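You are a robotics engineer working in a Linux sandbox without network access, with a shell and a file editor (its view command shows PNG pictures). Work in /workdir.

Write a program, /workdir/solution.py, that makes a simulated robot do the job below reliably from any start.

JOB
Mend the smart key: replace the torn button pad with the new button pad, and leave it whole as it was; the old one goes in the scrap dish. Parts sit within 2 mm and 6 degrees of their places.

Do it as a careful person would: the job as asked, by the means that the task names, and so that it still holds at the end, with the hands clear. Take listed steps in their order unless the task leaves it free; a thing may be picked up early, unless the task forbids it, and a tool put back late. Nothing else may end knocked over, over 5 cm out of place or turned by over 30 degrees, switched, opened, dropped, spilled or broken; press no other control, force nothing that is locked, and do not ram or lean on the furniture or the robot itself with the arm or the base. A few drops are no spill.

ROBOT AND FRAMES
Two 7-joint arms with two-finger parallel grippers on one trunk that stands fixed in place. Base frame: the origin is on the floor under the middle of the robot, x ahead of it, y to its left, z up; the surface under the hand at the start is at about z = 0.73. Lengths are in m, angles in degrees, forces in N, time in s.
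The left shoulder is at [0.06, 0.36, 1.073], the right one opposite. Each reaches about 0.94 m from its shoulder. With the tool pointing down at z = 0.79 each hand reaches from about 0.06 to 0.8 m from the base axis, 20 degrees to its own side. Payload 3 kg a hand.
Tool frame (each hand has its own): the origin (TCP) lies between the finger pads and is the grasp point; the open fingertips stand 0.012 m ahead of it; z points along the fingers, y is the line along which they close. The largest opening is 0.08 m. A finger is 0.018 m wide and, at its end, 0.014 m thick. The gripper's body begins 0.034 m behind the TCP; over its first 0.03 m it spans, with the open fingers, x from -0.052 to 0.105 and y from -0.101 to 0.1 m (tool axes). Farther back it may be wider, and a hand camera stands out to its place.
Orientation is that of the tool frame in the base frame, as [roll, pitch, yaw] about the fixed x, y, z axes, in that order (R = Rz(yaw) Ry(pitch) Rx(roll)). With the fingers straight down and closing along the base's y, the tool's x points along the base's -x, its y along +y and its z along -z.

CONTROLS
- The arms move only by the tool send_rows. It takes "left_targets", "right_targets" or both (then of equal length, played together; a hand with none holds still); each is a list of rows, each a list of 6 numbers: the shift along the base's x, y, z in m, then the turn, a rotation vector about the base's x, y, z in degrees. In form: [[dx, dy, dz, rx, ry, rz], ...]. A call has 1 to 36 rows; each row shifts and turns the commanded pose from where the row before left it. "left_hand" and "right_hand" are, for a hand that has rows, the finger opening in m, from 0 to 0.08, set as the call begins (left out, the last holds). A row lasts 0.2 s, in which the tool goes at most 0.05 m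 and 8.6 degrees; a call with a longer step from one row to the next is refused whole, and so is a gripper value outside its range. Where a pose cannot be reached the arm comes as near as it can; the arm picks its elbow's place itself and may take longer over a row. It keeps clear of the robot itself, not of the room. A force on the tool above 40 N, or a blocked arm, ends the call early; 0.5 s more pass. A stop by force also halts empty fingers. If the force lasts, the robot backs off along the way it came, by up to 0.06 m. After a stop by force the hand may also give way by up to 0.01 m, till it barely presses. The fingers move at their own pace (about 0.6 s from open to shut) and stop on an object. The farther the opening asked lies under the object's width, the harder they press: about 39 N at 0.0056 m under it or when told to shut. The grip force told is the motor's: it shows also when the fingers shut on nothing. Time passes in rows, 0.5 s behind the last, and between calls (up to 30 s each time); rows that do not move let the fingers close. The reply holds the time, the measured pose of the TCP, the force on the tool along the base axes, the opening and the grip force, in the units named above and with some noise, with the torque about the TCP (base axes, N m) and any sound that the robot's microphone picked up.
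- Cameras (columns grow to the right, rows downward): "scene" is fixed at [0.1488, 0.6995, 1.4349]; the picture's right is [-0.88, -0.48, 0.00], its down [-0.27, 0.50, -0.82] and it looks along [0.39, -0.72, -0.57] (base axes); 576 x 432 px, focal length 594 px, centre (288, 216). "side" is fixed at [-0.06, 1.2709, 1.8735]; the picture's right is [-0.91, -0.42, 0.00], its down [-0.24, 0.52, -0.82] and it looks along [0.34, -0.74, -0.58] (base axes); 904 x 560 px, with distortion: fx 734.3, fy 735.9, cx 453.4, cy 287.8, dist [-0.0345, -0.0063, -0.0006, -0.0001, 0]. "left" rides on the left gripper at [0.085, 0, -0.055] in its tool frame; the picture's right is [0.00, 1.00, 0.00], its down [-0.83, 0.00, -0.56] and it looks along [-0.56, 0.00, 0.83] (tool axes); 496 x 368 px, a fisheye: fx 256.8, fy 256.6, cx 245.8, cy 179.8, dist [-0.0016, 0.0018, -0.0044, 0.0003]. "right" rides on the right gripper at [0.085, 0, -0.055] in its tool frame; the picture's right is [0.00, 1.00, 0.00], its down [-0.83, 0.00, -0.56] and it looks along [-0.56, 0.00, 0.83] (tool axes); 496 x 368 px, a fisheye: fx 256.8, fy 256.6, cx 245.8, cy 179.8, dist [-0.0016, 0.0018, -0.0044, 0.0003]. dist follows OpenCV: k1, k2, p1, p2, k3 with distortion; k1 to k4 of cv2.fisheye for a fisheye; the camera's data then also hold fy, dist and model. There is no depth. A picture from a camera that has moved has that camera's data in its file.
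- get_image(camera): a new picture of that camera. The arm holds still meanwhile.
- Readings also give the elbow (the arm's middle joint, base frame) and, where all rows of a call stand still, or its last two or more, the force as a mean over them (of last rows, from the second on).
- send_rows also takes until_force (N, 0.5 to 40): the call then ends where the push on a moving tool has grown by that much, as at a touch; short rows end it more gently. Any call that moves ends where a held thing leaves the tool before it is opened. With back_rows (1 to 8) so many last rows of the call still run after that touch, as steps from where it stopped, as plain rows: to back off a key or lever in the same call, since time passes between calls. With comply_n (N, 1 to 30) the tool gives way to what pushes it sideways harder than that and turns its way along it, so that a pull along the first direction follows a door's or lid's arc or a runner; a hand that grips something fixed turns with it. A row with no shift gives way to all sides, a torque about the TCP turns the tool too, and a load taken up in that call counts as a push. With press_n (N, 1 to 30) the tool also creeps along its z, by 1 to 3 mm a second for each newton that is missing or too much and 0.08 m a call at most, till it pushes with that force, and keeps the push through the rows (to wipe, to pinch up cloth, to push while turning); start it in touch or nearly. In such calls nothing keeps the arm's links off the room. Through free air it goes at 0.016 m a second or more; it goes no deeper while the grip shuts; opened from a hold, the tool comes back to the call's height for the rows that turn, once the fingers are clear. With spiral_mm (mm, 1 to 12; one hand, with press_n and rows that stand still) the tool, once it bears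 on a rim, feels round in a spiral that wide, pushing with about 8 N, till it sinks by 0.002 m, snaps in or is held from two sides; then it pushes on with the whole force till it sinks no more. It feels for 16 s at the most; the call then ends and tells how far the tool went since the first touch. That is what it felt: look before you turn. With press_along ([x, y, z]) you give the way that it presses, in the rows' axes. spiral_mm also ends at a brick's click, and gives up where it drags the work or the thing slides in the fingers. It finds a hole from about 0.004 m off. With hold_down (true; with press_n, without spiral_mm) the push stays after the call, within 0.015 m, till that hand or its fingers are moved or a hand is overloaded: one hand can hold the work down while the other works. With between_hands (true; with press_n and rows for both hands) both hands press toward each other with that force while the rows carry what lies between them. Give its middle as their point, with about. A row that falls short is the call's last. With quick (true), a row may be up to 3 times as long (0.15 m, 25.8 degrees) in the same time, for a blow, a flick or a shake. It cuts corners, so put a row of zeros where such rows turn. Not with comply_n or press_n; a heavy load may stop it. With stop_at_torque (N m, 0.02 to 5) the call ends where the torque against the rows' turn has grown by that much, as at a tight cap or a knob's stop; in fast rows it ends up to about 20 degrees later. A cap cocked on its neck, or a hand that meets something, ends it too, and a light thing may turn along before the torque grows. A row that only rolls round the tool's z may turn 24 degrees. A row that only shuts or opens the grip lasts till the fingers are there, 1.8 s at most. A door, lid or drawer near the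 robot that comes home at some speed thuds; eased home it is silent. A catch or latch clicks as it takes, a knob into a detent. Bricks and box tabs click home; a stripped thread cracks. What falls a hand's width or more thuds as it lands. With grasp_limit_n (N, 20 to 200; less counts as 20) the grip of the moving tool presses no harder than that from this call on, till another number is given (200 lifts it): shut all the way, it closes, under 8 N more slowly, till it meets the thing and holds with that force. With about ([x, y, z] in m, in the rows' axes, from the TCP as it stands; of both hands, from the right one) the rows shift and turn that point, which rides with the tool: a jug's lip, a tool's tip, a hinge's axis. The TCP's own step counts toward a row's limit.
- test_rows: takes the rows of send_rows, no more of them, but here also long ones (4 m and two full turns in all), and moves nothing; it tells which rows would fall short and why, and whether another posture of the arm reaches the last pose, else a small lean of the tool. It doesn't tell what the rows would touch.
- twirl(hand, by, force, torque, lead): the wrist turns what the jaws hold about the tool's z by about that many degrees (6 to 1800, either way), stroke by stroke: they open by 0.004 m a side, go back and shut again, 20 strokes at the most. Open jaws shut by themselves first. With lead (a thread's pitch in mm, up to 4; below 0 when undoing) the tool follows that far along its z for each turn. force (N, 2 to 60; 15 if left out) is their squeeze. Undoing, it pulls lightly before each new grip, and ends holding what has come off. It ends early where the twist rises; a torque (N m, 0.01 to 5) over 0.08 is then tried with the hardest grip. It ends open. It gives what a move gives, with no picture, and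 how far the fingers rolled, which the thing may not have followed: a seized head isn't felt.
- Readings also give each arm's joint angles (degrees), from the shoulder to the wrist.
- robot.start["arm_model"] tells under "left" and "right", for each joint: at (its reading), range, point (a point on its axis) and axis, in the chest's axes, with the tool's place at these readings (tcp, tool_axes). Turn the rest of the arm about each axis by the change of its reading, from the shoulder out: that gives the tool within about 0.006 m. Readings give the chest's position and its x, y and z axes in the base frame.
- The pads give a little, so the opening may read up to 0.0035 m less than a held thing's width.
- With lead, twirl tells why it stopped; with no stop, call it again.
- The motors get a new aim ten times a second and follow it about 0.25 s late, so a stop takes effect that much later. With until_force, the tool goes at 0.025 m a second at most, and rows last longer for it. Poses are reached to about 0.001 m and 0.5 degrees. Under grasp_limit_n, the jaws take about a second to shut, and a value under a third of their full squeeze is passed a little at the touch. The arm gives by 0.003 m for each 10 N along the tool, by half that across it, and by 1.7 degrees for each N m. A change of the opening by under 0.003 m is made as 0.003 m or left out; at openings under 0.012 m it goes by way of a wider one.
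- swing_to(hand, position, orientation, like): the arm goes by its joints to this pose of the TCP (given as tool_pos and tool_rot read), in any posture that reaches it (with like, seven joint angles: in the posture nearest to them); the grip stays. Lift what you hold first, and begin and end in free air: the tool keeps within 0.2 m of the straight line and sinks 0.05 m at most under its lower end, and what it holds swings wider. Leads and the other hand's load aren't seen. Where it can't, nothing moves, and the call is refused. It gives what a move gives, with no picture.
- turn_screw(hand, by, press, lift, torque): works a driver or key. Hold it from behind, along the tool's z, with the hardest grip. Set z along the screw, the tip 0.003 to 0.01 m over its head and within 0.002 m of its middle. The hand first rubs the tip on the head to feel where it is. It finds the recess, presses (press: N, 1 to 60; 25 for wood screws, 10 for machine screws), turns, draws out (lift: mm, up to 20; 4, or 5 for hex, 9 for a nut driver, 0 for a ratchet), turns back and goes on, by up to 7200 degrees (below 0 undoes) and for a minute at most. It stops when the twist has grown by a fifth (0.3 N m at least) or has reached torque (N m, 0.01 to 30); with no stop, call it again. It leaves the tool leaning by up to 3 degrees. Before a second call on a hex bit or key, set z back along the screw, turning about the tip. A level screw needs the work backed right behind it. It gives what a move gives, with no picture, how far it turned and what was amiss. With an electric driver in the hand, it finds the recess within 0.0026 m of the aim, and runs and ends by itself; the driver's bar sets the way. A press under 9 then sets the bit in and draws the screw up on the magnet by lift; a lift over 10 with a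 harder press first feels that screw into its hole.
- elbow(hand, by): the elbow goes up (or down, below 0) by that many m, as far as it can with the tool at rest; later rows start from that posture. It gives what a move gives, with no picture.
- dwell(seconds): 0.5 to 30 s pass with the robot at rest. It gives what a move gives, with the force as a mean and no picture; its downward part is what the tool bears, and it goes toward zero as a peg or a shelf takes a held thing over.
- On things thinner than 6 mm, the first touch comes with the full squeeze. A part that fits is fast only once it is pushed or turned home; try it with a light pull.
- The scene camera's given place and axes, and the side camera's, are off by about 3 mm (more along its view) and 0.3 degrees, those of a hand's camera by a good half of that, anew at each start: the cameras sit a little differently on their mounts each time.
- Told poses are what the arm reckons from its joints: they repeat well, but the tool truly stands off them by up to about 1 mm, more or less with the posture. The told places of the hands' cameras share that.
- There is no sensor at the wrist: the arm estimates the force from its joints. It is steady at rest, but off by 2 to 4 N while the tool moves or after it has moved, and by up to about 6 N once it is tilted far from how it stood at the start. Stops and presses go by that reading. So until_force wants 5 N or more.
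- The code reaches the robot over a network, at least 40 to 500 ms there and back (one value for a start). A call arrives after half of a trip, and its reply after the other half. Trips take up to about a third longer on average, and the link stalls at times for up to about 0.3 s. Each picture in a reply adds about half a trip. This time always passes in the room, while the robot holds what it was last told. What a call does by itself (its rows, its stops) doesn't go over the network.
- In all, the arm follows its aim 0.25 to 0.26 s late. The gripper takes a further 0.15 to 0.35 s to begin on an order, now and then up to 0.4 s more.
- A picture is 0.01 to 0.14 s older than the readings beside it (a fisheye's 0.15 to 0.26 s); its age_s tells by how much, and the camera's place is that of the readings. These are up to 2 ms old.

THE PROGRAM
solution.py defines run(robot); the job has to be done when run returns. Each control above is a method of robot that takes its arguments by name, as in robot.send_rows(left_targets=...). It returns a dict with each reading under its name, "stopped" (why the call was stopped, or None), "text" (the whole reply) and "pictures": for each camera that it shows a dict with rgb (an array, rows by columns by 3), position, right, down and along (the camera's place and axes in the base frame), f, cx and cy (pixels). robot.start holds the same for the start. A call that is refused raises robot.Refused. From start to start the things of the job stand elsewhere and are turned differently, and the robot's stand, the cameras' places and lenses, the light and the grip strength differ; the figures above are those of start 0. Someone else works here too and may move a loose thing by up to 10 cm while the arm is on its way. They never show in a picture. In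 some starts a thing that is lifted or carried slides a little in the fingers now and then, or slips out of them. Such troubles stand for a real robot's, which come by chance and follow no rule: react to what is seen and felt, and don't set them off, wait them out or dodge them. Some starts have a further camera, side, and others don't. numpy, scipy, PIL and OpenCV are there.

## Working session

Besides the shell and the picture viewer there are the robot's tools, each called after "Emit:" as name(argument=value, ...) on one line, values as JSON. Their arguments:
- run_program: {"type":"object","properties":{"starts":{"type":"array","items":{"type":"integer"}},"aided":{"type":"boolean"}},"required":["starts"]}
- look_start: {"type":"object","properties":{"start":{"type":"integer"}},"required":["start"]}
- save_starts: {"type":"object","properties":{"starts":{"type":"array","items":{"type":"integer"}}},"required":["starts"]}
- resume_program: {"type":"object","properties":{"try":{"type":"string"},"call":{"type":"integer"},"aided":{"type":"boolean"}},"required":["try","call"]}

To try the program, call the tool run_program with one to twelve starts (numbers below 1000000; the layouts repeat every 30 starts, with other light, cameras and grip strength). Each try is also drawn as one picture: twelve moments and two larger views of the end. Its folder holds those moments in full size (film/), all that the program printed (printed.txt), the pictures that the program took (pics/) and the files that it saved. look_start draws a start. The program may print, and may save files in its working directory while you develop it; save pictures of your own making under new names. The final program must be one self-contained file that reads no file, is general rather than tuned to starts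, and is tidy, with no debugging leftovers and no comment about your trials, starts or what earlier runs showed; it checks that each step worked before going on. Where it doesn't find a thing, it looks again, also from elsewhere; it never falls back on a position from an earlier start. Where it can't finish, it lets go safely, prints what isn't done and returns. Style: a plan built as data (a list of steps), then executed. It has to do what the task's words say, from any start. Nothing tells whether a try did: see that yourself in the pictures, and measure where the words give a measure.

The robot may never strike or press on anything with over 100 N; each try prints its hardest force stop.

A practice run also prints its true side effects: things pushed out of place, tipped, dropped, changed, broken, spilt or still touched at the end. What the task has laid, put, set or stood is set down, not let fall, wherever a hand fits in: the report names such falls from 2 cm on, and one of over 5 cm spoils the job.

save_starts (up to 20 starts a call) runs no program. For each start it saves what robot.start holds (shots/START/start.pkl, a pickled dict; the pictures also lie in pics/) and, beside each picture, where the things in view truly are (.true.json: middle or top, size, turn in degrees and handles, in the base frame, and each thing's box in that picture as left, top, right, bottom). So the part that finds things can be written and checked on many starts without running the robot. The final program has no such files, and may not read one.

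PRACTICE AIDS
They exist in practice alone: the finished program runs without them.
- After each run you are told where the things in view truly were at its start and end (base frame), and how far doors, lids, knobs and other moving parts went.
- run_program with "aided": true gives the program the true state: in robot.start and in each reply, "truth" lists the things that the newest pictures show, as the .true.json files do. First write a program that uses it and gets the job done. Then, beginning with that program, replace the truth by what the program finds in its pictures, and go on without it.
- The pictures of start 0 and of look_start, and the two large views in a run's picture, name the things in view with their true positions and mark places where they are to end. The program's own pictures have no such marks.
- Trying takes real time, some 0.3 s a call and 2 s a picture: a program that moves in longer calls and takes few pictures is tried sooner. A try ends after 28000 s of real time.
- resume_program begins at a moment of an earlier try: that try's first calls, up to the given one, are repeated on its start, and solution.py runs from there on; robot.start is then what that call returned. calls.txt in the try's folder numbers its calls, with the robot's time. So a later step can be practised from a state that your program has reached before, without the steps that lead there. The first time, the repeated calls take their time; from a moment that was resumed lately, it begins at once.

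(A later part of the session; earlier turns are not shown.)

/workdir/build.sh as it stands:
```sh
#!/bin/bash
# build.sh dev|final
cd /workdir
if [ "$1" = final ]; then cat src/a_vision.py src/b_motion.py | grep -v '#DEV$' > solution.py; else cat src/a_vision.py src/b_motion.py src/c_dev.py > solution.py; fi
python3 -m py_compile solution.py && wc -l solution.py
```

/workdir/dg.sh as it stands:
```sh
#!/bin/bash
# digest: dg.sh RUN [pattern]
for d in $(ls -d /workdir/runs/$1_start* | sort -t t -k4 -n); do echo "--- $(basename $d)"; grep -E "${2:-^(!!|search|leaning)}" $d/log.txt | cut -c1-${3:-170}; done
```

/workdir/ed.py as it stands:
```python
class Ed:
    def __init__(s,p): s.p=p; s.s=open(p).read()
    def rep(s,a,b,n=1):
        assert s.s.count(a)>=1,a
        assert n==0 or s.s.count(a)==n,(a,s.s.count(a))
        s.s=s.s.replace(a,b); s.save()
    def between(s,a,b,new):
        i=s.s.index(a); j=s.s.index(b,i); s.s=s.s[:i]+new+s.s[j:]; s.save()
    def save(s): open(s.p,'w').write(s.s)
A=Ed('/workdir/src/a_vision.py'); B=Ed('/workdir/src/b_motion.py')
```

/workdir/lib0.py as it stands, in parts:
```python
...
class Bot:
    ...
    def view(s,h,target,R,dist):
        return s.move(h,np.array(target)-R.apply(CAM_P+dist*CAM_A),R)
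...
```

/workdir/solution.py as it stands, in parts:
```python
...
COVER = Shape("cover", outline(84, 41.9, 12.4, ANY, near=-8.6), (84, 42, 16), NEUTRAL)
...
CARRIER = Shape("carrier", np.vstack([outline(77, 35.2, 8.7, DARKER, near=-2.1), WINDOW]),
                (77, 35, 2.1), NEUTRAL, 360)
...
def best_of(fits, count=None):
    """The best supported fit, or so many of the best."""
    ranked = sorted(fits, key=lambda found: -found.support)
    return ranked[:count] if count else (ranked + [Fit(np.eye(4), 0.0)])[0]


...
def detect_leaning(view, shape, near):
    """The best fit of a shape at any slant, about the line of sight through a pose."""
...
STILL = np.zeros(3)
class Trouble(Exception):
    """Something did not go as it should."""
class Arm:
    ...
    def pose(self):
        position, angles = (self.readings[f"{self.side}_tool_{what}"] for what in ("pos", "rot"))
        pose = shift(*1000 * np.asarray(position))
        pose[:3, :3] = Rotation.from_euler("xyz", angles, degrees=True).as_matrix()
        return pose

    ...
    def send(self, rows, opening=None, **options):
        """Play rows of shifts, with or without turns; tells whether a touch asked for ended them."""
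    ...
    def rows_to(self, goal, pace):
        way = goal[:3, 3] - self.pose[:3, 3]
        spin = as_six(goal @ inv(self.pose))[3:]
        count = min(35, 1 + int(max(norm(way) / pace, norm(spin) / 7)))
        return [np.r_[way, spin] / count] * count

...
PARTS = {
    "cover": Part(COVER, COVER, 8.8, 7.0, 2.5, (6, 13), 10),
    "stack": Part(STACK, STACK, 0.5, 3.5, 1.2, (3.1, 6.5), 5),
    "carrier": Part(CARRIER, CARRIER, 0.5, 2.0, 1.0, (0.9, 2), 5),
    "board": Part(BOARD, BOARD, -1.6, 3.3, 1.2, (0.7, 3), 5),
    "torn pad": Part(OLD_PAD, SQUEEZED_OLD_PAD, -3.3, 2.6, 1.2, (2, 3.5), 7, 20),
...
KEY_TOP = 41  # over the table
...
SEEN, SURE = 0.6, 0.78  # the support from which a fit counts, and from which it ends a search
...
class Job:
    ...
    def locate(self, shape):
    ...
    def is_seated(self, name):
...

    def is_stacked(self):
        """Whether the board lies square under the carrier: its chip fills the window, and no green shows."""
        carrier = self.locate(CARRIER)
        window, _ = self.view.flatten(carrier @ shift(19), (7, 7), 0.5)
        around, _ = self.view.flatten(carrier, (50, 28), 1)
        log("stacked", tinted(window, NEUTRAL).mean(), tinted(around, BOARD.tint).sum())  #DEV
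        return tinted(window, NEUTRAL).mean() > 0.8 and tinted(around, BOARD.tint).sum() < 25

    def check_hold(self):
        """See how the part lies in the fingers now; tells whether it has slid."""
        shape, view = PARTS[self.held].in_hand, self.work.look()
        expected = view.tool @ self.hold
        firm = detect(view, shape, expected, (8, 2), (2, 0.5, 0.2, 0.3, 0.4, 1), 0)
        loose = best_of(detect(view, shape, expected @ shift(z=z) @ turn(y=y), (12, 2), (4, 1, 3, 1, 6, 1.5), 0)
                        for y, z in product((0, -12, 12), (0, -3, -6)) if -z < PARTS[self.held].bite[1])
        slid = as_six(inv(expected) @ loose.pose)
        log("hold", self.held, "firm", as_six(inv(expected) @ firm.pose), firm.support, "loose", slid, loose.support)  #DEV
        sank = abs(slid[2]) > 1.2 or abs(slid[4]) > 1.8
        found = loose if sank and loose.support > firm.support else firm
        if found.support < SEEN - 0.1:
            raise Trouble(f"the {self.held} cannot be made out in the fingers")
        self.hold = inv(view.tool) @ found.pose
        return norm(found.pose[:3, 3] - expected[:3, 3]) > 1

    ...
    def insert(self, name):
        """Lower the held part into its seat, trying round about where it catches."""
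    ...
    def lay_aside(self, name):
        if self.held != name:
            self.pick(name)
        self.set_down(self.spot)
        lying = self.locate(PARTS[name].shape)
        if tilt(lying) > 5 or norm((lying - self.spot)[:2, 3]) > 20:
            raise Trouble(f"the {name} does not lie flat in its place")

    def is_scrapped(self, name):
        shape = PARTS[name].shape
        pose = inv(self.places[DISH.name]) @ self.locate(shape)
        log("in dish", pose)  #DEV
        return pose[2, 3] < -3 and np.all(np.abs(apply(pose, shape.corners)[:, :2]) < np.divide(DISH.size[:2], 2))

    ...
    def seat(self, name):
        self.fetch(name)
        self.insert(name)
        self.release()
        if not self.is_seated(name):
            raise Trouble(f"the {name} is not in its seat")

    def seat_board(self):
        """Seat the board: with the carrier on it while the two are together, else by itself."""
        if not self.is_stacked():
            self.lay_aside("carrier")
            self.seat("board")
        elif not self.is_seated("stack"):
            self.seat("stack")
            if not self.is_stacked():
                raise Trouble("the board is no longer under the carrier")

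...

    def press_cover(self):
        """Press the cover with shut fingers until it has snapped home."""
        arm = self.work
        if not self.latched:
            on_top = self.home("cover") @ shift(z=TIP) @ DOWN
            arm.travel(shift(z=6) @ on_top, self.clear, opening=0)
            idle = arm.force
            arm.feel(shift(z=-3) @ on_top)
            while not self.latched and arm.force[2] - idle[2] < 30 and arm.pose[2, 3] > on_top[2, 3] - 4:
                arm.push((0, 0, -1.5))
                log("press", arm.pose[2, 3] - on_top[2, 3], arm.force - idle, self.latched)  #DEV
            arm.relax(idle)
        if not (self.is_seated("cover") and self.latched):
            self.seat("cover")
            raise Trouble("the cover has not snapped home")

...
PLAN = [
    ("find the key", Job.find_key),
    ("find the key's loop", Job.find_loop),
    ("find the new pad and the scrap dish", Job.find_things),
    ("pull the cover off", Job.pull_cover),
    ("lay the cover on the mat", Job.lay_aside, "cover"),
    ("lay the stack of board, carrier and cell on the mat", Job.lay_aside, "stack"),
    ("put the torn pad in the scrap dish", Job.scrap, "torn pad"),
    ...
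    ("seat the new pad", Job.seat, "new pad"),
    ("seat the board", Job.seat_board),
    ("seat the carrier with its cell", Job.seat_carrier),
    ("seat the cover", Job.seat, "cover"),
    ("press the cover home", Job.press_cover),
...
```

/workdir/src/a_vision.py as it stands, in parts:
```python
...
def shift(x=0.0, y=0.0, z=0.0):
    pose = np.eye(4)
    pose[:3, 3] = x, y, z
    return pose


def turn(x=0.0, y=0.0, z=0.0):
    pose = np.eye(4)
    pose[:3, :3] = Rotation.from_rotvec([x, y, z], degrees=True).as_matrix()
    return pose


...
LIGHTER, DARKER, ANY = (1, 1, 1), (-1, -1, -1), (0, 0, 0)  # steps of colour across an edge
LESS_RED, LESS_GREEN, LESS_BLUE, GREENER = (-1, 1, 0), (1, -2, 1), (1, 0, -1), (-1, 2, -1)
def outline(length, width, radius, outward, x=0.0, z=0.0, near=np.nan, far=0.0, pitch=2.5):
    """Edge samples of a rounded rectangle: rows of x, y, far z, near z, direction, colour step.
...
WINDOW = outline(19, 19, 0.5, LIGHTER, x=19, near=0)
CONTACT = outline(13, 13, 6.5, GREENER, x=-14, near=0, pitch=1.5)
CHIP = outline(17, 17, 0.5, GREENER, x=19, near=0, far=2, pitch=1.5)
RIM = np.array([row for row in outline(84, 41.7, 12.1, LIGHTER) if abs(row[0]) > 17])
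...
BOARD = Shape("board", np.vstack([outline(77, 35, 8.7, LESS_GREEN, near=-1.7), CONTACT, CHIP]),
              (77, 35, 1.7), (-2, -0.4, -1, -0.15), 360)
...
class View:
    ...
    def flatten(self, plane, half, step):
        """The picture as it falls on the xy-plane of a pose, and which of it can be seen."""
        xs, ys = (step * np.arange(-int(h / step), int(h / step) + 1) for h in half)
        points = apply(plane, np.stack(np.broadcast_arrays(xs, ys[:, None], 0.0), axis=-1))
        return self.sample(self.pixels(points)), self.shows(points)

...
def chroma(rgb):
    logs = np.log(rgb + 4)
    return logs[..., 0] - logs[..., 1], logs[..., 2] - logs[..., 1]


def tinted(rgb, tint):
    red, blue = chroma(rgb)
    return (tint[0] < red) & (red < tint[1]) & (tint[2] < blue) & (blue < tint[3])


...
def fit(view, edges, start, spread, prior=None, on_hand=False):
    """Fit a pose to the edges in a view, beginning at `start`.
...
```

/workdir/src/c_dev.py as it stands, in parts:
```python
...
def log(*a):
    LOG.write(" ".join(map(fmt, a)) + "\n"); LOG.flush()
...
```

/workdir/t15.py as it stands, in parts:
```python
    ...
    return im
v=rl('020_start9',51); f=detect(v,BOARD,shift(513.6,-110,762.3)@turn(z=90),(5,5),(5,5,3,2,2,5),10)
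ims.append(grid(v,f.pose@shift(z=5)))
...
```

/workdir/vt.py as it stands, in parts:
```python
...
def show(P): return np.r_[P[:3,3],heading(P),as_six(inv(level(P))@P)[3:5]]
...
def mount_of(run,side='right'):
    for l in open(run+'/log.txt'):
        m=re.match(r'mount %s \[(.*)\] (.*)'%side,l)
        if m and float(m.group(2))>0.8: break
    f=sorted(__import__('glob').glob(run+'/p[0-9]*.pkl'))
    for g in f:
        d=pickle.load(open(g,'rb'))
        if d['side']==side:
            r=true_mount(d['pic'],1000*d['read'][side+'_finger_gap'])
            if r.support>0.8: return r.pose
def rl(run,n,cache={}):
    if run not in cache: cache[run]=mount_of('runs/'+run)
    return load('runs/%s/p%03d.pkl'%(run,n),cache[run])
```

View /workdir/v/a.png

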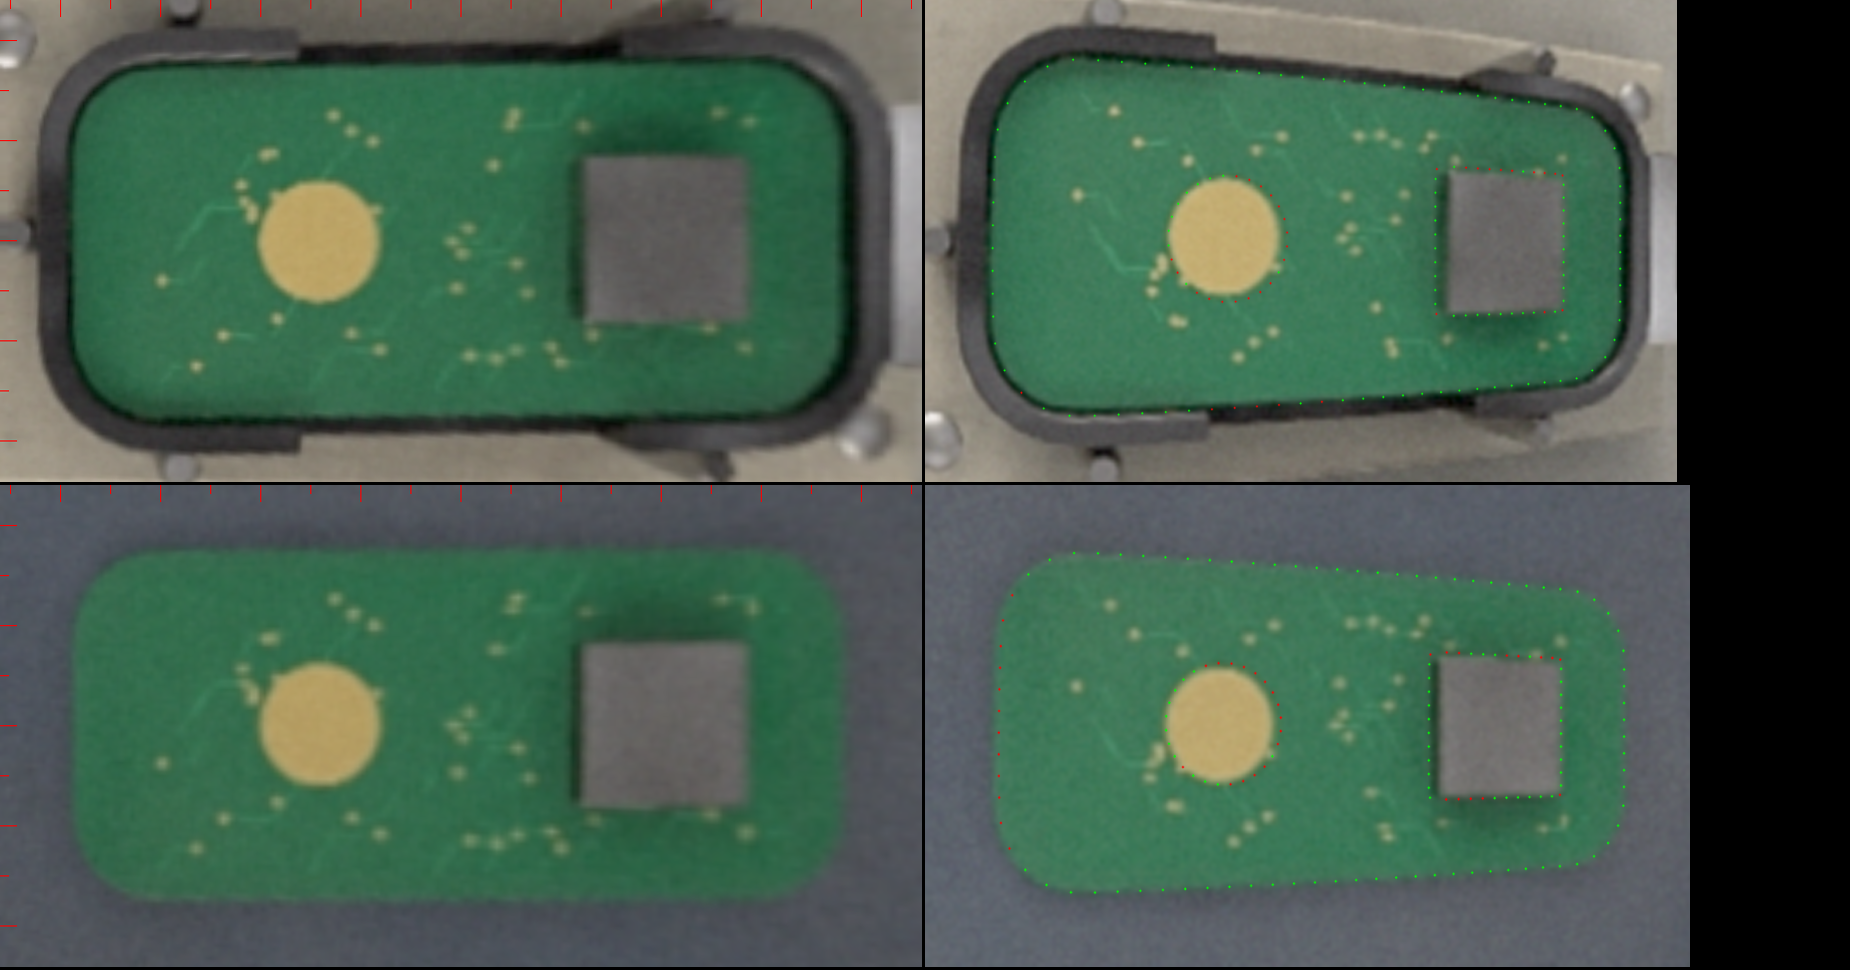

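```bash
cd /workdir && python3 - <<'E'
exec(open('/workdir/ed.py').read())
A.rep('CONTACT = outline(13, 13, 6.5, GREENER, x=-14, near=0, pitch=1.5)','CONTACT = outline(12.1, 12.1, 6.05, GREENER, x=-14, near=0, pitch=1.5)')
A.rep('CHIP = outline(17, 17, 0.5, GREENER, x=19, near=0, far=2, pitch=1.5)','CHIP = outline(16, 16, 0.5, ANY, x=19, z=2.4, near=0, pitch=2)')
E
cat > /tmp/a.py <<'E'
exec(open('/workdir/vt.py').read())
import glob
for run,n,P in (('024_start0',101,shift(464.8,-10.1,760.5)@turn(z=89.7)),('024_start0',116,shift(440,139.7,733.8)@turn(z=89.7)),('024_start0',92,shift(464.8,-10.1,760.5)@turn(z=89.7)),('024_start0',95,shift(464.8,-10.1,760.5)@turn(z=89.7)),('020_start9',140,shift(477,-19,737)@turn(z=89)@turn(y=4))):
    v=rl(run,n)
    r=fit(v,BOARD.edges,P,(5,5,3,2,2,5)); print(show(r.pose),r.support)
for d in sorted(glob.glob('runs/01[789]_*')+glob.glob('runs/02*')):
    if not glob.glob(d+'/log.txt'): continue
    n=None
    for l in open(d+'/log.txt'):
        m=re.match(r'   #(\d+) pic',l)
        if m: n=int(m.group(1))
        m=re.match(r'(close|seated) (board|carrier|stack) (\[.*?\])@(\S+)',l)
        if m and float(m.group(4))>0.8 and not (d[5:8]>='021' and m.group(2)=='board'):
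            p=eval(m.group(3)); P=shift(*p[:3])@turn(z=p[3])@turn(x=p[4],y=p[5])
            try: v=rl(d[5:],n)
            except Exception as e: continue
            w=np.median(v.flatten(P@shift(19),(6,6),0.5)[0],axis=(0,1)); pl=np.median(v.flatten(P@shift(33),(2,10),0.5)[0],axis=(0,1))
            g=tinted(v.flatten(P,(50,28),1)[0],BOARD.tint).sum()
            print(d[5:],n,p[2],'ratio %.2f'%(w[1]/pl[1]),np.subtract(chroma(w),chroma(pl)),g)
E
python3 /tmp/a.py
```

```text
[464.82 -10.23 760.43  89.33   0.06   0.55] 0.92040044
[440.07 139.63 733.83  89.57  -0.06   0.62] 0.90354306
[464.75 -10.15 760.43  89.23   0.12   0.37] 0.9778362
[464.16 -13.82 768.83  88.47   0.87  -0.78] 0.56503516
[476.98 -16.59 736.1   88.71  -2.16   4.63] 0.86464715
017_start1 67 736.1 ratio 0.43 [-0.01  0.03] 0
017_start1 122 736.1 ratio 0.44 [-0.02  0.03] 0
017_start2 67 735.8 ratio 0.38 [-0.01  0.02] 0
017_start2 123 735.7 ratio 0.38 [-0.    0.02] 0
017_start3 64 735.8 ratio 0.53 [-0.    0.01] 0
018_start10 69 735.0 ratio 0.51 [-0.02  0.04] 0
018_start3 72 735.9 ratio 0.53 [-0.    0.01] 0
018_start3 127 735.9 ratio 0.53 [0.   0.02] 0
018_start6 71 735.8 ratio 0.38 [-0.03  0.04] 0
018_start6 123 736.2 ratio 0.40 [-0.03  0.04] 0
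018_start7 66 735.4 ratio 0.42 [-0.01  0.01] 0
018_start8 64 735.8 ratio 0.44 [-0.02  0.05] 1
018_start8 119 735.9 ratio 0.47 [-0.03  0.07] 0
020_start5 55 763.0 ratio 0.36 [-0.04  0.05] 0
020_start5 70 736.4 ratio 0.39 [-0.04  0.04] 1
020_start5 127 736.3 ratio 0.39 [-0.04  0.04] 1
020_start5 147 762.7 ratio 0.37 [-0.04  0.06] 0
020_start7 53 761.7 ratio 0.40 [-0.01  0.02] 0
020_start7 69 735.2 ratio 0.43 [-0.01  0.02] 0
020_start7 126 735.2 ratio 0.43 [-0.01  0.01] 0
020_start7 151 761.9 ratio 0.40 [-0.01  0.02] 0
020_start9 51 762.3 ratio 0.42 [-0.01  0.02] 0
020_start9 68 735.6 ratio 0.43 [-0.01  0.02] 0
020_start9 123 735.9 ratio 0.44 [-0.01  0.02] 0
020_start9 140 760.9 ratio 0.49 [-0.48  0.56] 171
022_start0 58 762.6 ratio 0.46 [-0.03  0.08] 0
023_start0 56 762.5 ratio 0.46 [-0.03  0.08] 0
024_start0 66 762.6 ratio 0.44 [-0.03  0.07] 0
024_start0 82 734.3 ratio 0.38 [-0.12  0.2 ] 0
024_start0 192 734.3 ratio 0.38 [-0.12  0.2 ] 0
024_start0 201 734.2 ratio 0.38 [-0.12  0.2 ] 0
024_start0 227 734.4 ratio 0.38 [-0.12  0.2 ] 0
024_start0 236 734.3 ratio 0.38 [-0.13  0.2 ] 0
```

```bash
cd /workdir && python3 - <<'E'
exec(open('/workdir/ed.py').read())
B.between('    def is_stacked','    def check_hold','''    def under_carrier(self):
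        """What shows through the carrier's window: the chip of the "board", the "mat", or neither.

        Where green shows around the carrier, the board is not square under it, so it is neither.
        """
        carrier = self.locate(CARRIER)
        window, plate = (np.median(self.view.flatten(carrier @ shift(x), half, 0.5)[0], axis=(0, 1))
                         for x, half in ((19, (6, 6)), (33, (2, 10))))
        red, blue = np.subtract(chroma(window), chroma(plate))
        around, _ = self.view.flatten(carrier, (50, 28), 1)
        log("under", window[1] / plate[1], blue - red, tinted(around, BOARD.tint).sum())  #DEV
        if 0.22 < window[1] / plate[1] < 0.62 and blue - red < 0.6 and tinted(around, BOARD.tint).sum() < 25:
            return "board" if blue - red < 0.2 else "mat"
        return None

''')
B.between('    def seat_board','    def press_cover','''    def seat_stack(self):
        """Seat the board and the carrier: together while they are, else one after the other."""
        under = self.under_carrier()
        if under is None:
            self.lay_aside("carrier")
        if under != "board" and not self.is_seated("board"):
            self.seat("board")
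        self.seat("stack" if under == "board" else "carrier")
        if self.under_carrier() != "board":
            raise Trouble("the board is not under the carrier")

''')
B.rep('''    def is_scrapped(''','''    def lay_stack_aside(self):
        """Take out the carrier and the board: together while they are, else one after the other."""
        under = self.under_carrier()
        if under == "board":
            self.lay_aside("stack")
            under = self.under_carrier()
        if under is None:
            self.lay_aside("carrier")
        if under != "board" and self.locate(BOARD)[2, 3] > self.table + 15:
            self.lay_aside("board")

    def is_scrapped(''')
B.rep('''("lay the stack of board, carrier and cell on the mat", Job.lay_aside, "stack")''','''("lay the board and the carrier with its cell on the mat", Job.lay_stack_aside)''')
B.rep('''    ("seat the board", Job.seat_board),
    ("seat the carrier with its cell", Job.seat_carrier),
''','''    ("seat the board and the carrier", Job.seat_stack),
''')
E
cat > src/x_apart.py <<'E'


def apart(self):
    self.lay_aside("carrier")
PLAN.insert(5, ("apart", apart))
E
./build.sh dev && cat src/x_apart.py >> solution.py
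cat > lg.sh <<'E'
#!/bin/bash
# lg.sh RUNDIR [from-pattern] : log without the motion lines
sed -n "/${2:-== find the key}/,\$p" /workdir/runs/$1/log.txt | grep -vE "^      #|^spot|^   #[0-9]+ pic (right|left) t[0-9]+$" | cut -c1-${3:-160}
E
chmod +x lg.sh
```

```text
1074 solution.py
```

Emit:
run_program(starts=[0,9], aided=true)

```text
start 0: the program ran to its end; ended at 441 s after 273 calls; force stops 0; side effects: none; picture: runs/025_start0/film.png
truly, at the start (base frame, m): new button pad middle [0.331, -0.014, 0.747], turned -62.0 degrees; smart key cover middle [0.465, -0.01, 0.763], turned -90.0 degrees; scrap top [0.607, -0.016, 0.734], turned -87.0 degrees; smart key leaflet middle [0.806, 0.136, 0.863], turned -91.0 degrees; smart key shell middle [0.465, -0.003, 0.757], turned -90.0 degrees; polishing cloth middle [0.507, 0.353, 0.755], its own corners [[0.464, 0.328, 0.748], [0.518, 0.255, 0.733], [0.56, 0.352, 0.733], [0.444, 0.466, 0.733]], 22% lying open; scrap dish middle [0.607, -0.016, 0.74], turned -87.0 degrees; open plastic bag middle [0.8, -0.195, 0.789]; pad rest middle [0.331, -0.014, 0.738], turned -62.0 degrees; small plastic bag middle [0.808, -0.302, 0.744]
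truly, at the end (base frame, m): new button pad middle [0.464, -0.011, 0.755], turned -90.0 degrees; smart key cover middle [0.464, -0.011, 0.763], turned -90.0 degrees; torn button pad middle [0.607, -0.016, 0.737], turned -177.0 degrees; scrap top [0.608, -0.016, 0.734], turned -87.0 degrees; smart key shell middle [0.464, -0.004, 0.757], turned -90.0 degrees; pad rest middle [0.331, -0.013, 0.738], turned -62.0 degrees; scrap dish middle [0.608, -0.016, 0.74], turned -87.0 degrees; care kit case middle [0.45, 0.645, 0.744], turned -90.0 degrees; polishing cloth middle [0.507, 0.353, 0.755], its own corners [[0.464, 0.328, 0.748], [0.518, 0.255, 0.733], [0.56, 0.352, 0.733], [0.444, 0.466, 0.733]], 22% lying open; smart key leaflet middle [0.806, 0.136, 0.863], turned -91.0 degrees; open plastic bag middle [0.8, -0.195, 0.789]
The key is mended.

start 9: the program ran to its end; ended at 550 s after 318 calls; force stops 0; side effects: none; picture: runs/025_start9/film.png
truly, at the start (base frame, m): new button pad middle [0.396, -0.091, 0.747], turned -107.0 degrees; smart key cover middle [0.515, -0.11, 0.763], turned -90.0 degrees; scrap top [0.614, -0.13, 0.734], turned -95.0 degrees; smart key leaflet middle [0.846, 0.028, 0.863], turned -95.0 degrees; open plastic bag middle [0.85, -0.295, 0.789]; scrap dish middle [0.614, -0.13, 0.74], turned -95.0 degrees; polishing cloth middle [0.557, 0.253, 0.755], its own corners [[0.514, 0.228, 0.748], [0.568, 0.155, 0.733], [0.61, 0.251, 0.733], [0.494, 0.366, 0.733]], 22% lying open; smart key shell middle [0.515, -0.103, 0.757], turned -90.0 degrees; small plastic bag middle [0.858, -0.402, 0.744]; small plastic bag middle [0.863, -0.485, 0.744]; pad rest middle [0.396, -0.091, 0.738], turned -107.0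 degrees
truly, at the end (base frame, m): new button pad middle [0.514, -0.11, 0.755], turned -89.0 degrees; smart key cover middle [0.515, -0.111, 0.763], turned -89.0 degrees; torn button pad middle [0.615, -0.13, 0.737], turned 174.0 degrees; scrap top [0.614, -0.13, 0.734], turned -95.0 degrees; smart key shell middle [0.515, -0.104, 0.757], turned -89.0 degrees; scrap dish middle [0.614, -0.13, 0.74], turned -95.0 degrees; pad rest middle [0.397, -0.092, 0.738], turned -107.0 degrees; care kit case middle [0.5, 0.545, 0.744], turned -90.0 degrees; smart key leaflet middle [0.846, 0.028, 0.863], turned -95.0 degrees; polishing cloth middle [0.557, 0.253, 0.755], its own corners [[0.514, 0.228, 0.748], [0.568, 0.155, 0.733], [0.61, 0.251, 0.733], [0.494, 0.366, 0.733]], 22% lying open; open plastic bag middle [0.85, -0.295, 0.789]
lay the cover on the mat: stopped in row 8 (right hand): the held thing left the tool; the commanded pose is now the measured one
The key is mended.
```

```bash
cd /workdir && ./dg.sh 025 "^(!!|==.*(board|apart)|search|leaning|under|bite|insert|seated)"
```

```text
--- 025_start0
== apart
bite carrier 2.30 0.90 [0.47, -0.03]
== lay the board and the carrier with its cell on the mat
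under 0.38 0.32 0
bite board 2.94 0.70 [0.01, 0.82]
bite torn pad 3.22 2.00 [-0.12, 0.09]
bite new pad 3.26 2.00 [0.37, -0.61]
insert new pad [0.3, -0.2, -0.29, 0.09, 0.0, 0.24]
seated new pad [465.6, -10.3, 758.8, 89.5, 0.2, -0.2]@0.96 [-0.3, 0.07, 0.01, 0.16, -0.23, -0.33]
== seat the board and the carrier
under 0.38 0.31 0
seated board [0.0, 0.0, 0.0, 0.0, 0.0, 0.0]@0.00 [8.55, 465.84, -760.51, 0.0, 0.0, -89.81]
bite board 2.06 0.70 [-0.4, -0.69]
insert board [-0.13, 0.13, -0.11, -0.35, -0.2, 0.12]
seated board [465.4, -10.0, 760.6, 89.9, -0.2, 0.5]@0.94 [0.08, 0.28, -0.03, -0.15, 0.47, 0.17]
bite carrier 1.69 0.90 [0.21, -0.24]
insert carrier [0.62, 0.04, -0.38, -0.15, -0.04, -0.0]
seated carrier [465.8, -9.7, 762.7, 89.6, -0.3, -0.0]@1.00 [0.32, -0.07, 0.04, -0.26, -0.02, -0.13]
under 0.44 0.10 0
bite cover 13.33 6 [0.47, -0.44]
insert cover [0.08, -0.15, 0.64, 0.15, -0.08, 0.02]
seated cover [465.2, -10.6, 771.9, 89.7, -0.2, -0.2]@0.97 [-0.6, 0.49, 0.95, -0.21, -0.15, -0.0]
seated cover [464.5, -10.3, 770.6, 89.9, -0.2, 0.0]@0.99 [-0.31, 1.24, -0.3, -0.25, 0.04, 0.21]
--- 025_start9
!! stopped in row 8 (right hand): the held thing left the tool; the commanded pose is now the measured one
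search cover [522.6, -114.4, 749.6, -92.0, -0.7, -1.9]@0.89 [[526.5, -117.8, 745.6, -90.1, 0.0, 0.0]@0.96 [502.3, -107.0, 769.6, -90.1, 0.0, 0.0]@0.78 [526.5, -113.6, 745
leaning [514.3, -125.0, 748.4, -91.2, -2.7, 1.8]@0.78
search cover [452.2, -48.0, 745.5, 75.5, 0.1, 1.0]@0.68 [[451.5, -48.8, 745.6, 76.3, 0.0, 0.0]@0.72 [507.0, -114.2, 769.6, 87.8, 0.0, 0.0]@0.72 [507.0, -105.9, 769.6, 87.
leaning [521.9, -109.9, 750.7, 89.6, 19.8, -0.2]@0.91
leaning [516.1, -107.1, 750.9, 89.1, 27.7, -0.3]@0.77
search cover [518.1, -110.4, 751.2, 90.3, 5.7, -2.2]@0.79 [[452.9, -49.0, 745.6, 76.4, 0.0, 0.0]@0.68 [521.4, -93.2, 745.6, -90.1, 0.0, 0.0]@0.67 [509.1, -113.8, 769.6, 8
leaning [513.3, -111.6, 747.5, 88.8, 0.8, 0.1]@0.72
search cover [449.0, -45.7, 739.1, 72.8, -6.4, -3.7]@0.82 [[453.1, -50.4, 745.6, 76.3, 0.0, 0.0]@0.77 [510.0, -108.9, 769.6, -88.1, 0.0, 0.0]@0.72 [509.3, -115.0, 769.6, 
leaning [452.3, -49.5, 746.1, 75.0, 0.4, -0.0]@0.84
bite cover 5.97 6 [0.41, -0.18]
bite cover 8.07 6 [-0.43, -0.32]
== apart
bite carrier 1.12 0.90 [-0.01, 0.05]
== lay the board and the carrier with its cell on the mat
under 0.38 0.33 0
bite board 2.83 0.70 [0.09, 0.67]
bite torn pad 3.02 2.00 [-0.28, -0.27]
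bite new pad 3.44 2.00 [0.56, -0.42]
insert new pad [0.22, -0.42, 0.74, -0.06, -0.38, 0.29]
seated new pad [513.6, -108.9, 759.7, 90.0, 0.1, 0.2]@0.99 [0.08, 0.47, 0.53, 0.13, 0.16, -0.1]
== seat the board and the carrier
under 0.37 0.33 0
seated board [0.0, 0.0, 0.0, 0.0, 0.0, 0.0]@0.00 [109.21, 514.49, -760.8, 0.0, 0.0, -89.98]
bite board 2.62 0.70 [0.19, 0.16]
insert board [-0.12, -0.02, 0.34, -0.12, -0.01, 0.34]
seated board [514.9, -109.0, 761.6, 90.5, 0.0, 0.8]@0.88 [-0.69, 0.21, 0.74, 0.02, 0.78, 0.02]
bite carrier 2.45 0.90 [-0.68, 0.35]
insert carrier [-0.08, 0.17, 0.11, 0.12, -0.2, -0.01]
seated carrier [514.6, -108.0, 763.4, 90.5, -0.3, 0.1]@0.92 [0.08, -0.09, 0.57, -0.34, 0.08, 0.01]
under 0.42 0.03 0
bite cover 12.17 6 [-0.17, 0.11]
insert cover [0.22, -0.29, 0.83, -0.05, 0.2, 0.05]
seated cover [514.1, -108.3, 771.7, 90.8, -0.2, -0.7]@0.93 [-0.21, 0.38, 0.6, -0.16, -0.66, 0.24]
seated cover [513.5, -108.6, 770.4, 90.8, 0.0, -0.3]@0.94 [-0.47, 0.96, -0.67, 0.02, -0.26, 0.26]
```

```bash
cd /workdir && sed -n '/== lay the cover/,/== apart/p' runs/025_start9/log.txt | cut -c1-150 | grep -vE "^      #.*g (60|59|79|80)" 
```

```text
== lay the cover on the mat
      #49 r n3 [514.3, -108.3, 799.9] F [1.20 0.80 -0.90] g 41.8/27  
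      #50 r n16 [437.7, -32.1, 799.7] F [1.50 -0.40 -1.10] g 15.2/0 stopped in row 8 (right hand): the held thing left the tool; the commanded pose is
!! stopped in row 8 (right hand): the held thing left the tool; the commanded pose is now the measured one
      #51 r n5 [438.0, -32.2, 799.8] F [0.20 -0.90 0.50] g 20.0/0  
      #52 r n8 [437.2, -31.5, 1020.7] F [1.60 -1.20 -1.10] g 20.0/0  
   #54 pic right t86 circuit board[514, -111, 761, -91, 0] cell carrier[514, -111, 763, -91, 0] large coin cell[514, -125, 765, -91, 0] cover[453, -50
spot [356.3, 45.5, 730.6, 89.8, 0.0, 0.0]
   #57 pic right t92
close cover [443.4, -45.7, 744.6, 75.2, 0.2, 0.3]@0.19
   #60 pic right t97
search cover [522.6, -114.4, 749.6, -92.0, -0.7, -1.9]@0.89 [[526.5, -117.8, 745.6, -90.1, 0.0, 0.0]@0.96 [502.3, -107.0, 769.6, -90.1, 0.0, 0.0]@0.78
   #64 pic right t111
close cover [514.2, -124.9, 748.5, -91.1, -1.4, 1.3]@0.74
leaning [514.3, -125.0, 748.4, -91.2, -2.7, 1.8]@0.78
   #68 pic right t124
close cover [515.9, -117.8, 749.3, -91.0, -1.0, -0.1]@0.85
   #72 pic right t135
search cover [452.2, -48.0, 745.5, 75.5, 0.1, 1.0]@0.68 [[451.5, -48.8, 745.6, 76.3, 0.0, 0.0]@0.72 [507.0, -114.2, 769.6, 87.8, 0.0, 0.0]@0.72 [507.0
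leaning [521.9, -109.9, 750.7, 89.6, 19.8, -0.2]@0.91
   #75 pic right t159
close cover [514.8, -107.1, 749.5, 89.0, 20.3, -0.0]@0.67
leaning [516.1, -107.1, 750.9, 89.1, 27.7, -0.3]@0.77
   #78 pic right t172
search cover [518.1, -110.4, 751.2, 90.3, 5.7, -2.2]@0.79 [[452.9, -49.0, 745.6, 76.4, 0.0, 0.0]@0.68 [521.4, -93.2, 745.6, -90.1, 0.0, 0.0]@0.67 [509
   #81 pic right t178
close cover [513.8, -100.3, 747.7, 89.1, 4.2, -1.0]@0.70
leaning [513.3, -111.6, 747.5, 88.8, 0.8, 0.1]@0.72
   #84 pic right t190
search cover [449.0, -45.7, 739.1, 72.8, -6.4, -3.7]@0.82 [[453.1, -50.4, 745.6, 76.3, 0.0, 0.0]@0.77 [510.0, -108.9, 769.6, -88.1, 0.0, 0.0]@0.72 [50
   #87 pic right t196
close cover [451.3, -49.8, 743.0, 73.9, -4.5, -5.2]@0.58
leaning [452.3, -49.5, 746.1, 75.0, 0.4, -0.0]@0.84
      #89 r n3 [452.7, -49.8, 794.6] F [0.80 1.70 -1.10] g 51.9/0  
      #90 r n7 [452.0, -49.5, 759.7] F [0.30 -0.40 0.20] g 51.9/0  
      #91 r n2 [451.7, -49.4, 760.9] F [-0.30 0.00 -0.60] g 51.9/0  
      #92 r n2 [451.7, -49.5, 760.8] F [0.10 0.20 -0.90] g 51.9/0  
      #93 r n2 [452.7, -49.3, 760.9] F [-0.70 0.40 -0.70] g 51.9/0  
      #94 r n16 [452.7, -49.7, 752.6] F [-0.40 0.80 2.10] g 51.9/0 TOUCH 
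bite cover 5.97 6 [0.41, -0.18]
      #95 r n3 [452.4, -49.7, 794.1] F [0.40 0.30 -1.40] g 51.9/0  
      #96 r n2 [459.3, -25.1, 794.1] F [0.70 -0.80 -0.50] g 51.9/0  
      #97 r n7 [458.3, -25.0, 760.3] F [0.20 -0.50 0.50] g 51.9/0  
      #98 r n2 [459.3, -24.8, 760.3] F [0.40 0.00 1.10] g 51.9/0  
      #99 r n2 [459.0, -25.1, 760.3] F [0.30 0.30 1.40] g 51.9/0  
      #100 r n15 [458.4, -25.5, 750.5] F [0.80 0.10 1.30] g 51.9/0 TOUCH 
bite cover 8.07 6 [-0.43, -0.32]
      #101 r n8 [458.5, -25.5, 750.5] F [1.00 0.30 0.60] g 41.6/27  
      #102 r n10 [458.6, -25.8, 792.2] F [-0.10 -0.70 -2.10] g 41.6/27  
      #103 r n11 [357.2, 70.7, 792.5] F [1.00 0.40 -0.30] g 41.6/27  
      #104 r n3 [355.3, 69.6, 773.2] F [-0.50 -1.10 1.00] g 41.6/28  
      #105 r n6 [356.7, 70.6, 756.0] F [-0.10 0.00 1.00] g 41.6/27  
      #106 r n14 [356.4, 70.7, 752.6] F [-0.80 0.90 0.40] g 41.6/27 TOUCH 
set down cover [356.4, 45.9, 748.2, 89.7, 0.0, 0.1] [356.3, 45.5, 746.6, 89.8, 0.0, 0.0]
      #107 r n5 [356.4, 70.7, 752.6] F [-0.90 1.30 0.70] g 46.4/0  
      #108 r n5 [356.8, 71.0, 794.0] F [0.30 -0.20 -1.00] g 46.4/0  
   #111 pic right t244 cover[357, 45, 740, -90, 0]
close cover [356.5, 46.1, 747.8, 90.1, 0.1, -0.6]@0.86
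== apart
```

```bash
cd /workdir && python3 - <<'E'
exec(open('/workdir/ed.py').read())
B.between('''            found = best_of(fit(view, shape.edges, each.pose, (5, 5, 6, 3''','''    def locate''','''            fits = [fit(view, shape.edges, each.pose, (5, 5, 6, 3, 3, 5)) for each in rough]
            found = best_of(each for each in fits if self.may_be(shape, each.pose))
            log("search", shape.name, found, rough[:2])  #DEV
            if found.support < SURE and shape.name in PARTS:
                fits += [detect_leaning(view, shape, each.pose) for each in rough[:2]]
                found = best_of(each for each in fits if self.may_be(shape, each.pose))
                log("leaning", found)  #DEV
            if found.support > SEEN - 0.1:
                yield found.pose

    def may_be(self, shape, pose):
        """Rules out what floats or is sunk, and the shell, whose outline is that of the cover."""
        if shape is COVER and norm((pose - self.shell)[:2, 3]) < 30 and pose[2, 3] < self.shell[2, 3] + 5:
            return False
        return 0 < pose[2, 3] - self.table < KEY_TOP + 25

''')
E
cat > src/x_drop.py <<'E'


import random
DROPS = DROPS_HERE
_carry = Job.carry
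def carry(self, goal):
    arm = self.work
    far = norm((goal - arm.pose @ self.hold)[:2, 3]) > 40
    tag = self.held + (" in" if norm((goal - self.shell)[:2, 3]) < 5 else " out")
    if far and random.random() < DROPS.pop(tag, 0):
        move = arm.move
        def dropping(goal, pace=35, opening=None):
            rows = arm.rows_to(goal, pace)
            if norm(rows[0][:2]) * len(rows) < 30: return move(goal, pace, opening)
            del arm.move
            k = random.randrange(0, len(rows))
            if k: arm.send(rows[:k])
            print("INJECT", tag, k, len(rows)); log("!! INJECT", tag, k, len(rows), arm.pose)
            arm.send((rows[k:] + [STILL] * 3)[:3], arm.gap + 8)
            arm.send([STILL] * 5, 0)
            raise Trouble("injected")
        arm.move = dropping
    return _carry(self, goal)
Job.carry = carry
E
cat > drop.sh <<'E'
#!/bin/bash
cd /workdir; ./build.sh dev && sed "s/DROPS_HERE/$1/" src/x_drop.py >> solution.py
E
chmod +x drop.sh; ./drop.sh '{"cover out":1,"stack out":1,"torn pad out":1,"new pad in":1,"stack in":1,"cover in":1}'
```

```text
1076 solution.py
```

Emit:
run_program(starts=[11,12,13,14], aided=true)

```text
start 11: the program ran to its end; ended at 353 s after 192 calls; force stops 0; side effects: none; picture: runs/026_start11/film.png
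truly, at the start (base frame, m): new button pad middle [0.465, -0.032, 0.747], turned -115.0 degrees; smart key cover middle [0.565, -0.01, 0.763], turned -90.0 degrees; scrap top [0.71, -0.002, 0.734], turned -71.0 degrees; polishing cloth middle [0.607, 0.353, 0.755], its own corners [[0.564, 0.328, 0.748], [0.618, 0.255, 0.733], [0.66, 0.352, 0.733], [0.544, 0.466, 0.733]], 22% lying open; smart key shell middle [0.565, -0.003, 0.757], turned -90.0 degrees; pad rest middle [0.465, -0.032, 0.738], turned -115.0 degrees; scrap dish middle [0.71, -0.002, 0.74], turned -71.0 degrees
truly, at the end (base frame, m): new button pad middle [0.464, -0.032, 0.747], turned -114.0 degrees; smart key circuit board middle [0.565, -0.011, 0.761], turned -90.0 degrees; cell carrier middle [0.564, -0.011, 0.763], turned -90.0 degrees; large coin cell middle [0.564, -0.025, 0.765], turned -90.0 degrees; smart key cover middle [0.431, 0.092, 0.74], turned 28.0 degrees; scrap top [0.71, -0.002, 0.734], turned -71.0 degrees; pad rest middle [0.464, -0.032, 0.738], turned -114.0 degrees; smart key shell middle [0.565, -0.004, 0.757], turned -90.0 degrees; care kit case middle [0.55, 0.645, 0.744], turned -90.0 degrees; scrap dish middle [0.71, -0.002, 0.74], turned -71.0 degrees; polishing cloth middle [0.607, 0.353, 0.755], its own corners [[0.564, 0.328, 0.748], [0.618, 0.255, 0.733], [0.66, 0.352, 0.733], [0.544, 0.466, 0.733]], 22% lying open
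INJECT cover out 1 15
lay the cover on the mat: injected
lay the cover on the mat: stopped in row 13 (right hand): the held thing left the tool; the commanded pose is now the measured one
lay the cover on the mat: the fingers do not get down beside the cover
lay the cover on the mat: the fingers do not get down beside the cover
lay the cover on the mat: the fingers do not get down beside the cover
lay the cover on the mat: the fingers do not get down beside the cover
Not done: lay the cover on the mat; lay the board and the carrier with its cell on the mat; put the torn pad in the scrap dish; see that the shell is empty; seat the new pad; seat the board and the carrier; seat the cover; press the cover home; take the hand away

start 12: the program ran to its end; ended at 1054 s after 414 calls; force stops 0; side effects: none; picture: runs/026_start12/film.png
truly, at the start (base frame, m): new button pad middle [0.452, -0.019, 0.747], turned -78.0 degrees; smart key cover middle [0.515, -0.06, 0.763], turned -90.0 degrees; scrap top [0.642, -0.067, 0.734], turned -62.0 degrees; smart key shell middle [0.515, -0.053, 0.757], turned -90.0 degrees; polishing cloth middle [0.557, 0.303, 0.755], its own corners [[0.514, 0.278, 0.748], [0.568, 0.205, 0.733], [0.61, 0.302, 0.733], [0.494, 0.416, 0.733]], 22% lying open; pad rest middle [0.452, -0.019, 0.738], turned -78.0 degrees; scrap dish middle [0.642, -0.067, 0.74], turned -62.0 degrees; smart key leaflet middle [0.855, 0.076, 0.863], turned -91.0 degrees; open plastic bag middle [0.85, -0.245, 0.789]; small plastic bag middle [0.858, -0.351, 0.744]
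truly, at the end (base frame, m): new button pad middle [0.452, -0.02, 0.747], turned -78.0 degrees; cell carrier middle [0.422, 0.09, 0.736], turned -90.0 degrees; smart key cover middle [0.362, 0.098, 0.74], turned 90.0 degrees; torn button pad middle [0.617, -0.062, 0.762], turned 42.0 degrees; scrap top [0.646, -0.051, 0.734], turned -48.0 degrees; care kit case middle [0.5, 0.595, 0.744], turned -90.0 degrees; polishing cloth middle [0.557, 0.303, 0.755], its own corners [[0.514, 0.278, 0.748], [0.568, 0.205, 0.733], [0.61, 0.302, 0.733], [0.494, 0.416, 0.733]], 22% lying open; smart key shell middle [0.515, -0.054, 0.757], turned -89.0 degrees; open plastic bag middle [0.85, -0.245, 0.789]; pad rest middle [0.452, -0.02, 0.738], turned -78.0 degrees; scrap dish middle [0.646, -0.051, 0.74], turned -48.0 degrees; small plastic bag middle [0.858, -0.351, 0.744]; small plastic bag middle [0.863, -0.435, 0.744]
INJECT cover out 7 15
lay the cover on the mat: injected
INJECT stack out 0 12
lay the board and the carrier with its cell on the mat: injected
INJECT torn pad out 6 10
put the torn pad in the scrap dish: injected
put the torn pad in the scrap dish: the fingers have not caught the torn pad
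put the torn pad in the scrap dish: the torn pad is nowhere to be seen
put the torn pad in the scrap dish: the torn pad is nowhere to be seen
put the torn pad in the scrap dish: the torn pad is nowhere to be seen
put the torn pad in the scrap dish: the torn pad is nowhere to be seen
Not done: put the torn pad in the scrap dish; see that the shell is empty; seat the new pad; seat the board and the carrier; seat the cover; press the cover home; take the hand away

start 13: the program ran to its end; ended at 421 s after 232 calls; force stops 0; side effects: none; picture: runs/026_start13/film.png
truly, at the start (base frame, m): new button pad middle [0.54, -0.096, 0.747], turned -54.0 degrees; smart key cover middle [0.615, -0.06, 0.763], turned -90.0 degrees; scrap top [0.713, -0.058, 0.734], turned -73.0 degrees; polishing cloth middle [0.657, 0.303, 0.755], its own corners [[0.614, 0.278, 0.748], [0.668, 0.205, 0.733], [0.71, 0.301, 0.733], [0.594, 0.416, 0.733]], 22% lying open; smart key leaflet middle [0.953, 0.085, 0.863], turned -90.0 degrees; smart key shell middle [0.615, -0.053, 0.757], turned -90.0 degrees; pad rest middle [0.54, -0.096, 0.738], turned -54.0 degrees; scrap dish middle [0.713, -0.058, 0.74], turned -73.0 degrees
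truly, at the end (base frame, m): new button pad middle [0.54, -0.096, 0.747], turned -54.0 degrees; smart key cover middle [0.615, -0.06, 0.763], turned -90.0 degrees; scrap top [0.713, -0.058, 0.734], turned -73.0 degrees; smart key shell middle [0.615, -0.053, 0.757], turned -90.0 degrees; pad rest middle [0.54, -0.096, 0.738], turned -54.0 degrees; scrap dish middle [0.713, -0.058, 0.74], turned -73.0 degrees; smart key leaflet middle [0.953, 0.085, 0.863], turned -90.0 degrees; polishing cloth middle [0.657, 0.303, 0.755], its own corners [[0.614, 0.278, 0.748], [0.668, 0.205, 0.733], [0.71, 0.301, 0.733], [0.594, 0.416, 0.733]], 22% lying open; open plastic bag middle [0.95, -0.245, 0.789]
find the key's loop: the key's loop cannot be made out
find the key's loop: the key's loop cannot be made out
find the key's loop: the key's loop cannot be made out
find the key's loop: the key's loop cannot be made out
pull the cover off: the fingers have not caught the loop
pull the cover off: the fingers have not caught the loop
pull the cover off: the fingers have not caught the loop
pull the cover off: the fingers have not caught the loop
pull the cover off: the fingers have not caught the loop
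pull the cover off: the fingers have not caught the loop
Not done: pull the cover off; lay the cover on the mat; lay the board and the carrier with its cell on the mat; put the torn pad in the scrap dish; see that the shell is empty; seat the new pad; seat the board and the carrier; seat the cover; press the cover home; take the hand away

start 14: the program ran to its end; ended at 546 s after 318 calls; force stops 1, the hardest at 40 N; side effects: none; picture: runs/026_start14/film.png
truly, at the start (base frame, m): new button pad middle [0.362, -0.079, 0.747], turned -89.0 degrees; smart key cover middle [0.465, -0.06, 0.763], turned -90.0 degrees; scrap top [0.575, -0.086, 0.734], turned -87.0 degrees; open plastic bag middle [0.8, -0.245, 0.789]; smart key leaflet middle [0.808, 0.07, 0.863], turned -92.0 degrees; small plastic bag middle [0.808, -0.352, 0.744]; scrap dish middle [0.575, -0.086, 0.74], turned -87.0 degrees; small plastic bag middle [0.813, -0.435, 0.744]; polishing cloth middle [0.507, 0.303, 0.755], its own corners [[0.464, 0.278, 0.748], [0.518, 0.205, 0.733], [0.56, 0.302, 0.733], [0.444, 0.416, 0.733]], 22% lying open; smart key shell middle [0.465, -0.053, 0.757], turned -90.0 degrees; yellow screwdriver middle [0.795, -0.557, 0.75], turned 92.0 degrees; blue screwdriver middle [0.836, -0.555, 0.749], turned 98.0 degrees; pad rest middle [0.362, -0.079, 0.738], turned -89.0 degrees; work board middle [0.938, -0.422, 0.736], turned 89.0 degrees
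truly, at the end (base frame, m): new button pad middle [0.362, -0.079, 0.747], turned -89.0 degrees; smart key circuit board middle [0.389, 0.09, 0.735], turned -90.0 degrees; cell carrier middle [0.389, 0.09, 0.736], turned -90.0 degrees; large coin cell middle [0.39, 0.076, 0.739], turned -90.0 degrees; smart key cover middle [0.329, 0.096, 0.74], turned -90.0 degrees; torn button pad middle [0.454, -0.061, 0.759], turned -86.0 degrees; scrap top [0.575, -0.086, 0.734], turned -87.0 degrees; smart key shell middle [0.453, -0.054, 0.76], turned -86.0 degrees; pad rest middle [0.362, -0.079, 0.738], turned -89.0 degrees; scrap dish middle [0.575, -0.086, 0.74], turned -87.0 degrees; care kit case middle [0.45, 0.595, 0.744], turned -90.0 degrees; polishing cloth middle [0.507, 0.303, 0.755], its own corners [[0.464, 0.278, 0.748], [0.518, 0.205, 0.733], [0.56, 0.302, 0.733], [0.444, 0.416, 0.733]], 22% lying open; smart key leaflet middle [0.808, 0.07, 0.863], turned -92.0 degrees; open plastic bag middle [0.8, -0.245, 0.789]
INJECT cover out 5 14
lay the cover on the mat: injected
INJECT stack out 1 12
lay the board and the carrier with its cell on the mat: injected
put the torn pad in the scrap dish: the right hand does not get where it should
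put the torn pad in the scrap dish: the right hand does not get where it should
put the torn pad in the scrap dish: the right hand does not get where it should
put the torn pad in the scrap dish: the fingers do not get down beside the torn pad
put the torn pad in the scrap dish: the right hand does not get where it should
put the torn pad in the scrap dish: the fingers do not get down beside the torn pad
Not done: put the torn pad in the scrap dish; see that the shell is empty; seat the new pad; seat the board and the carrier; seat the cover; press the cover home; take the hand away
```

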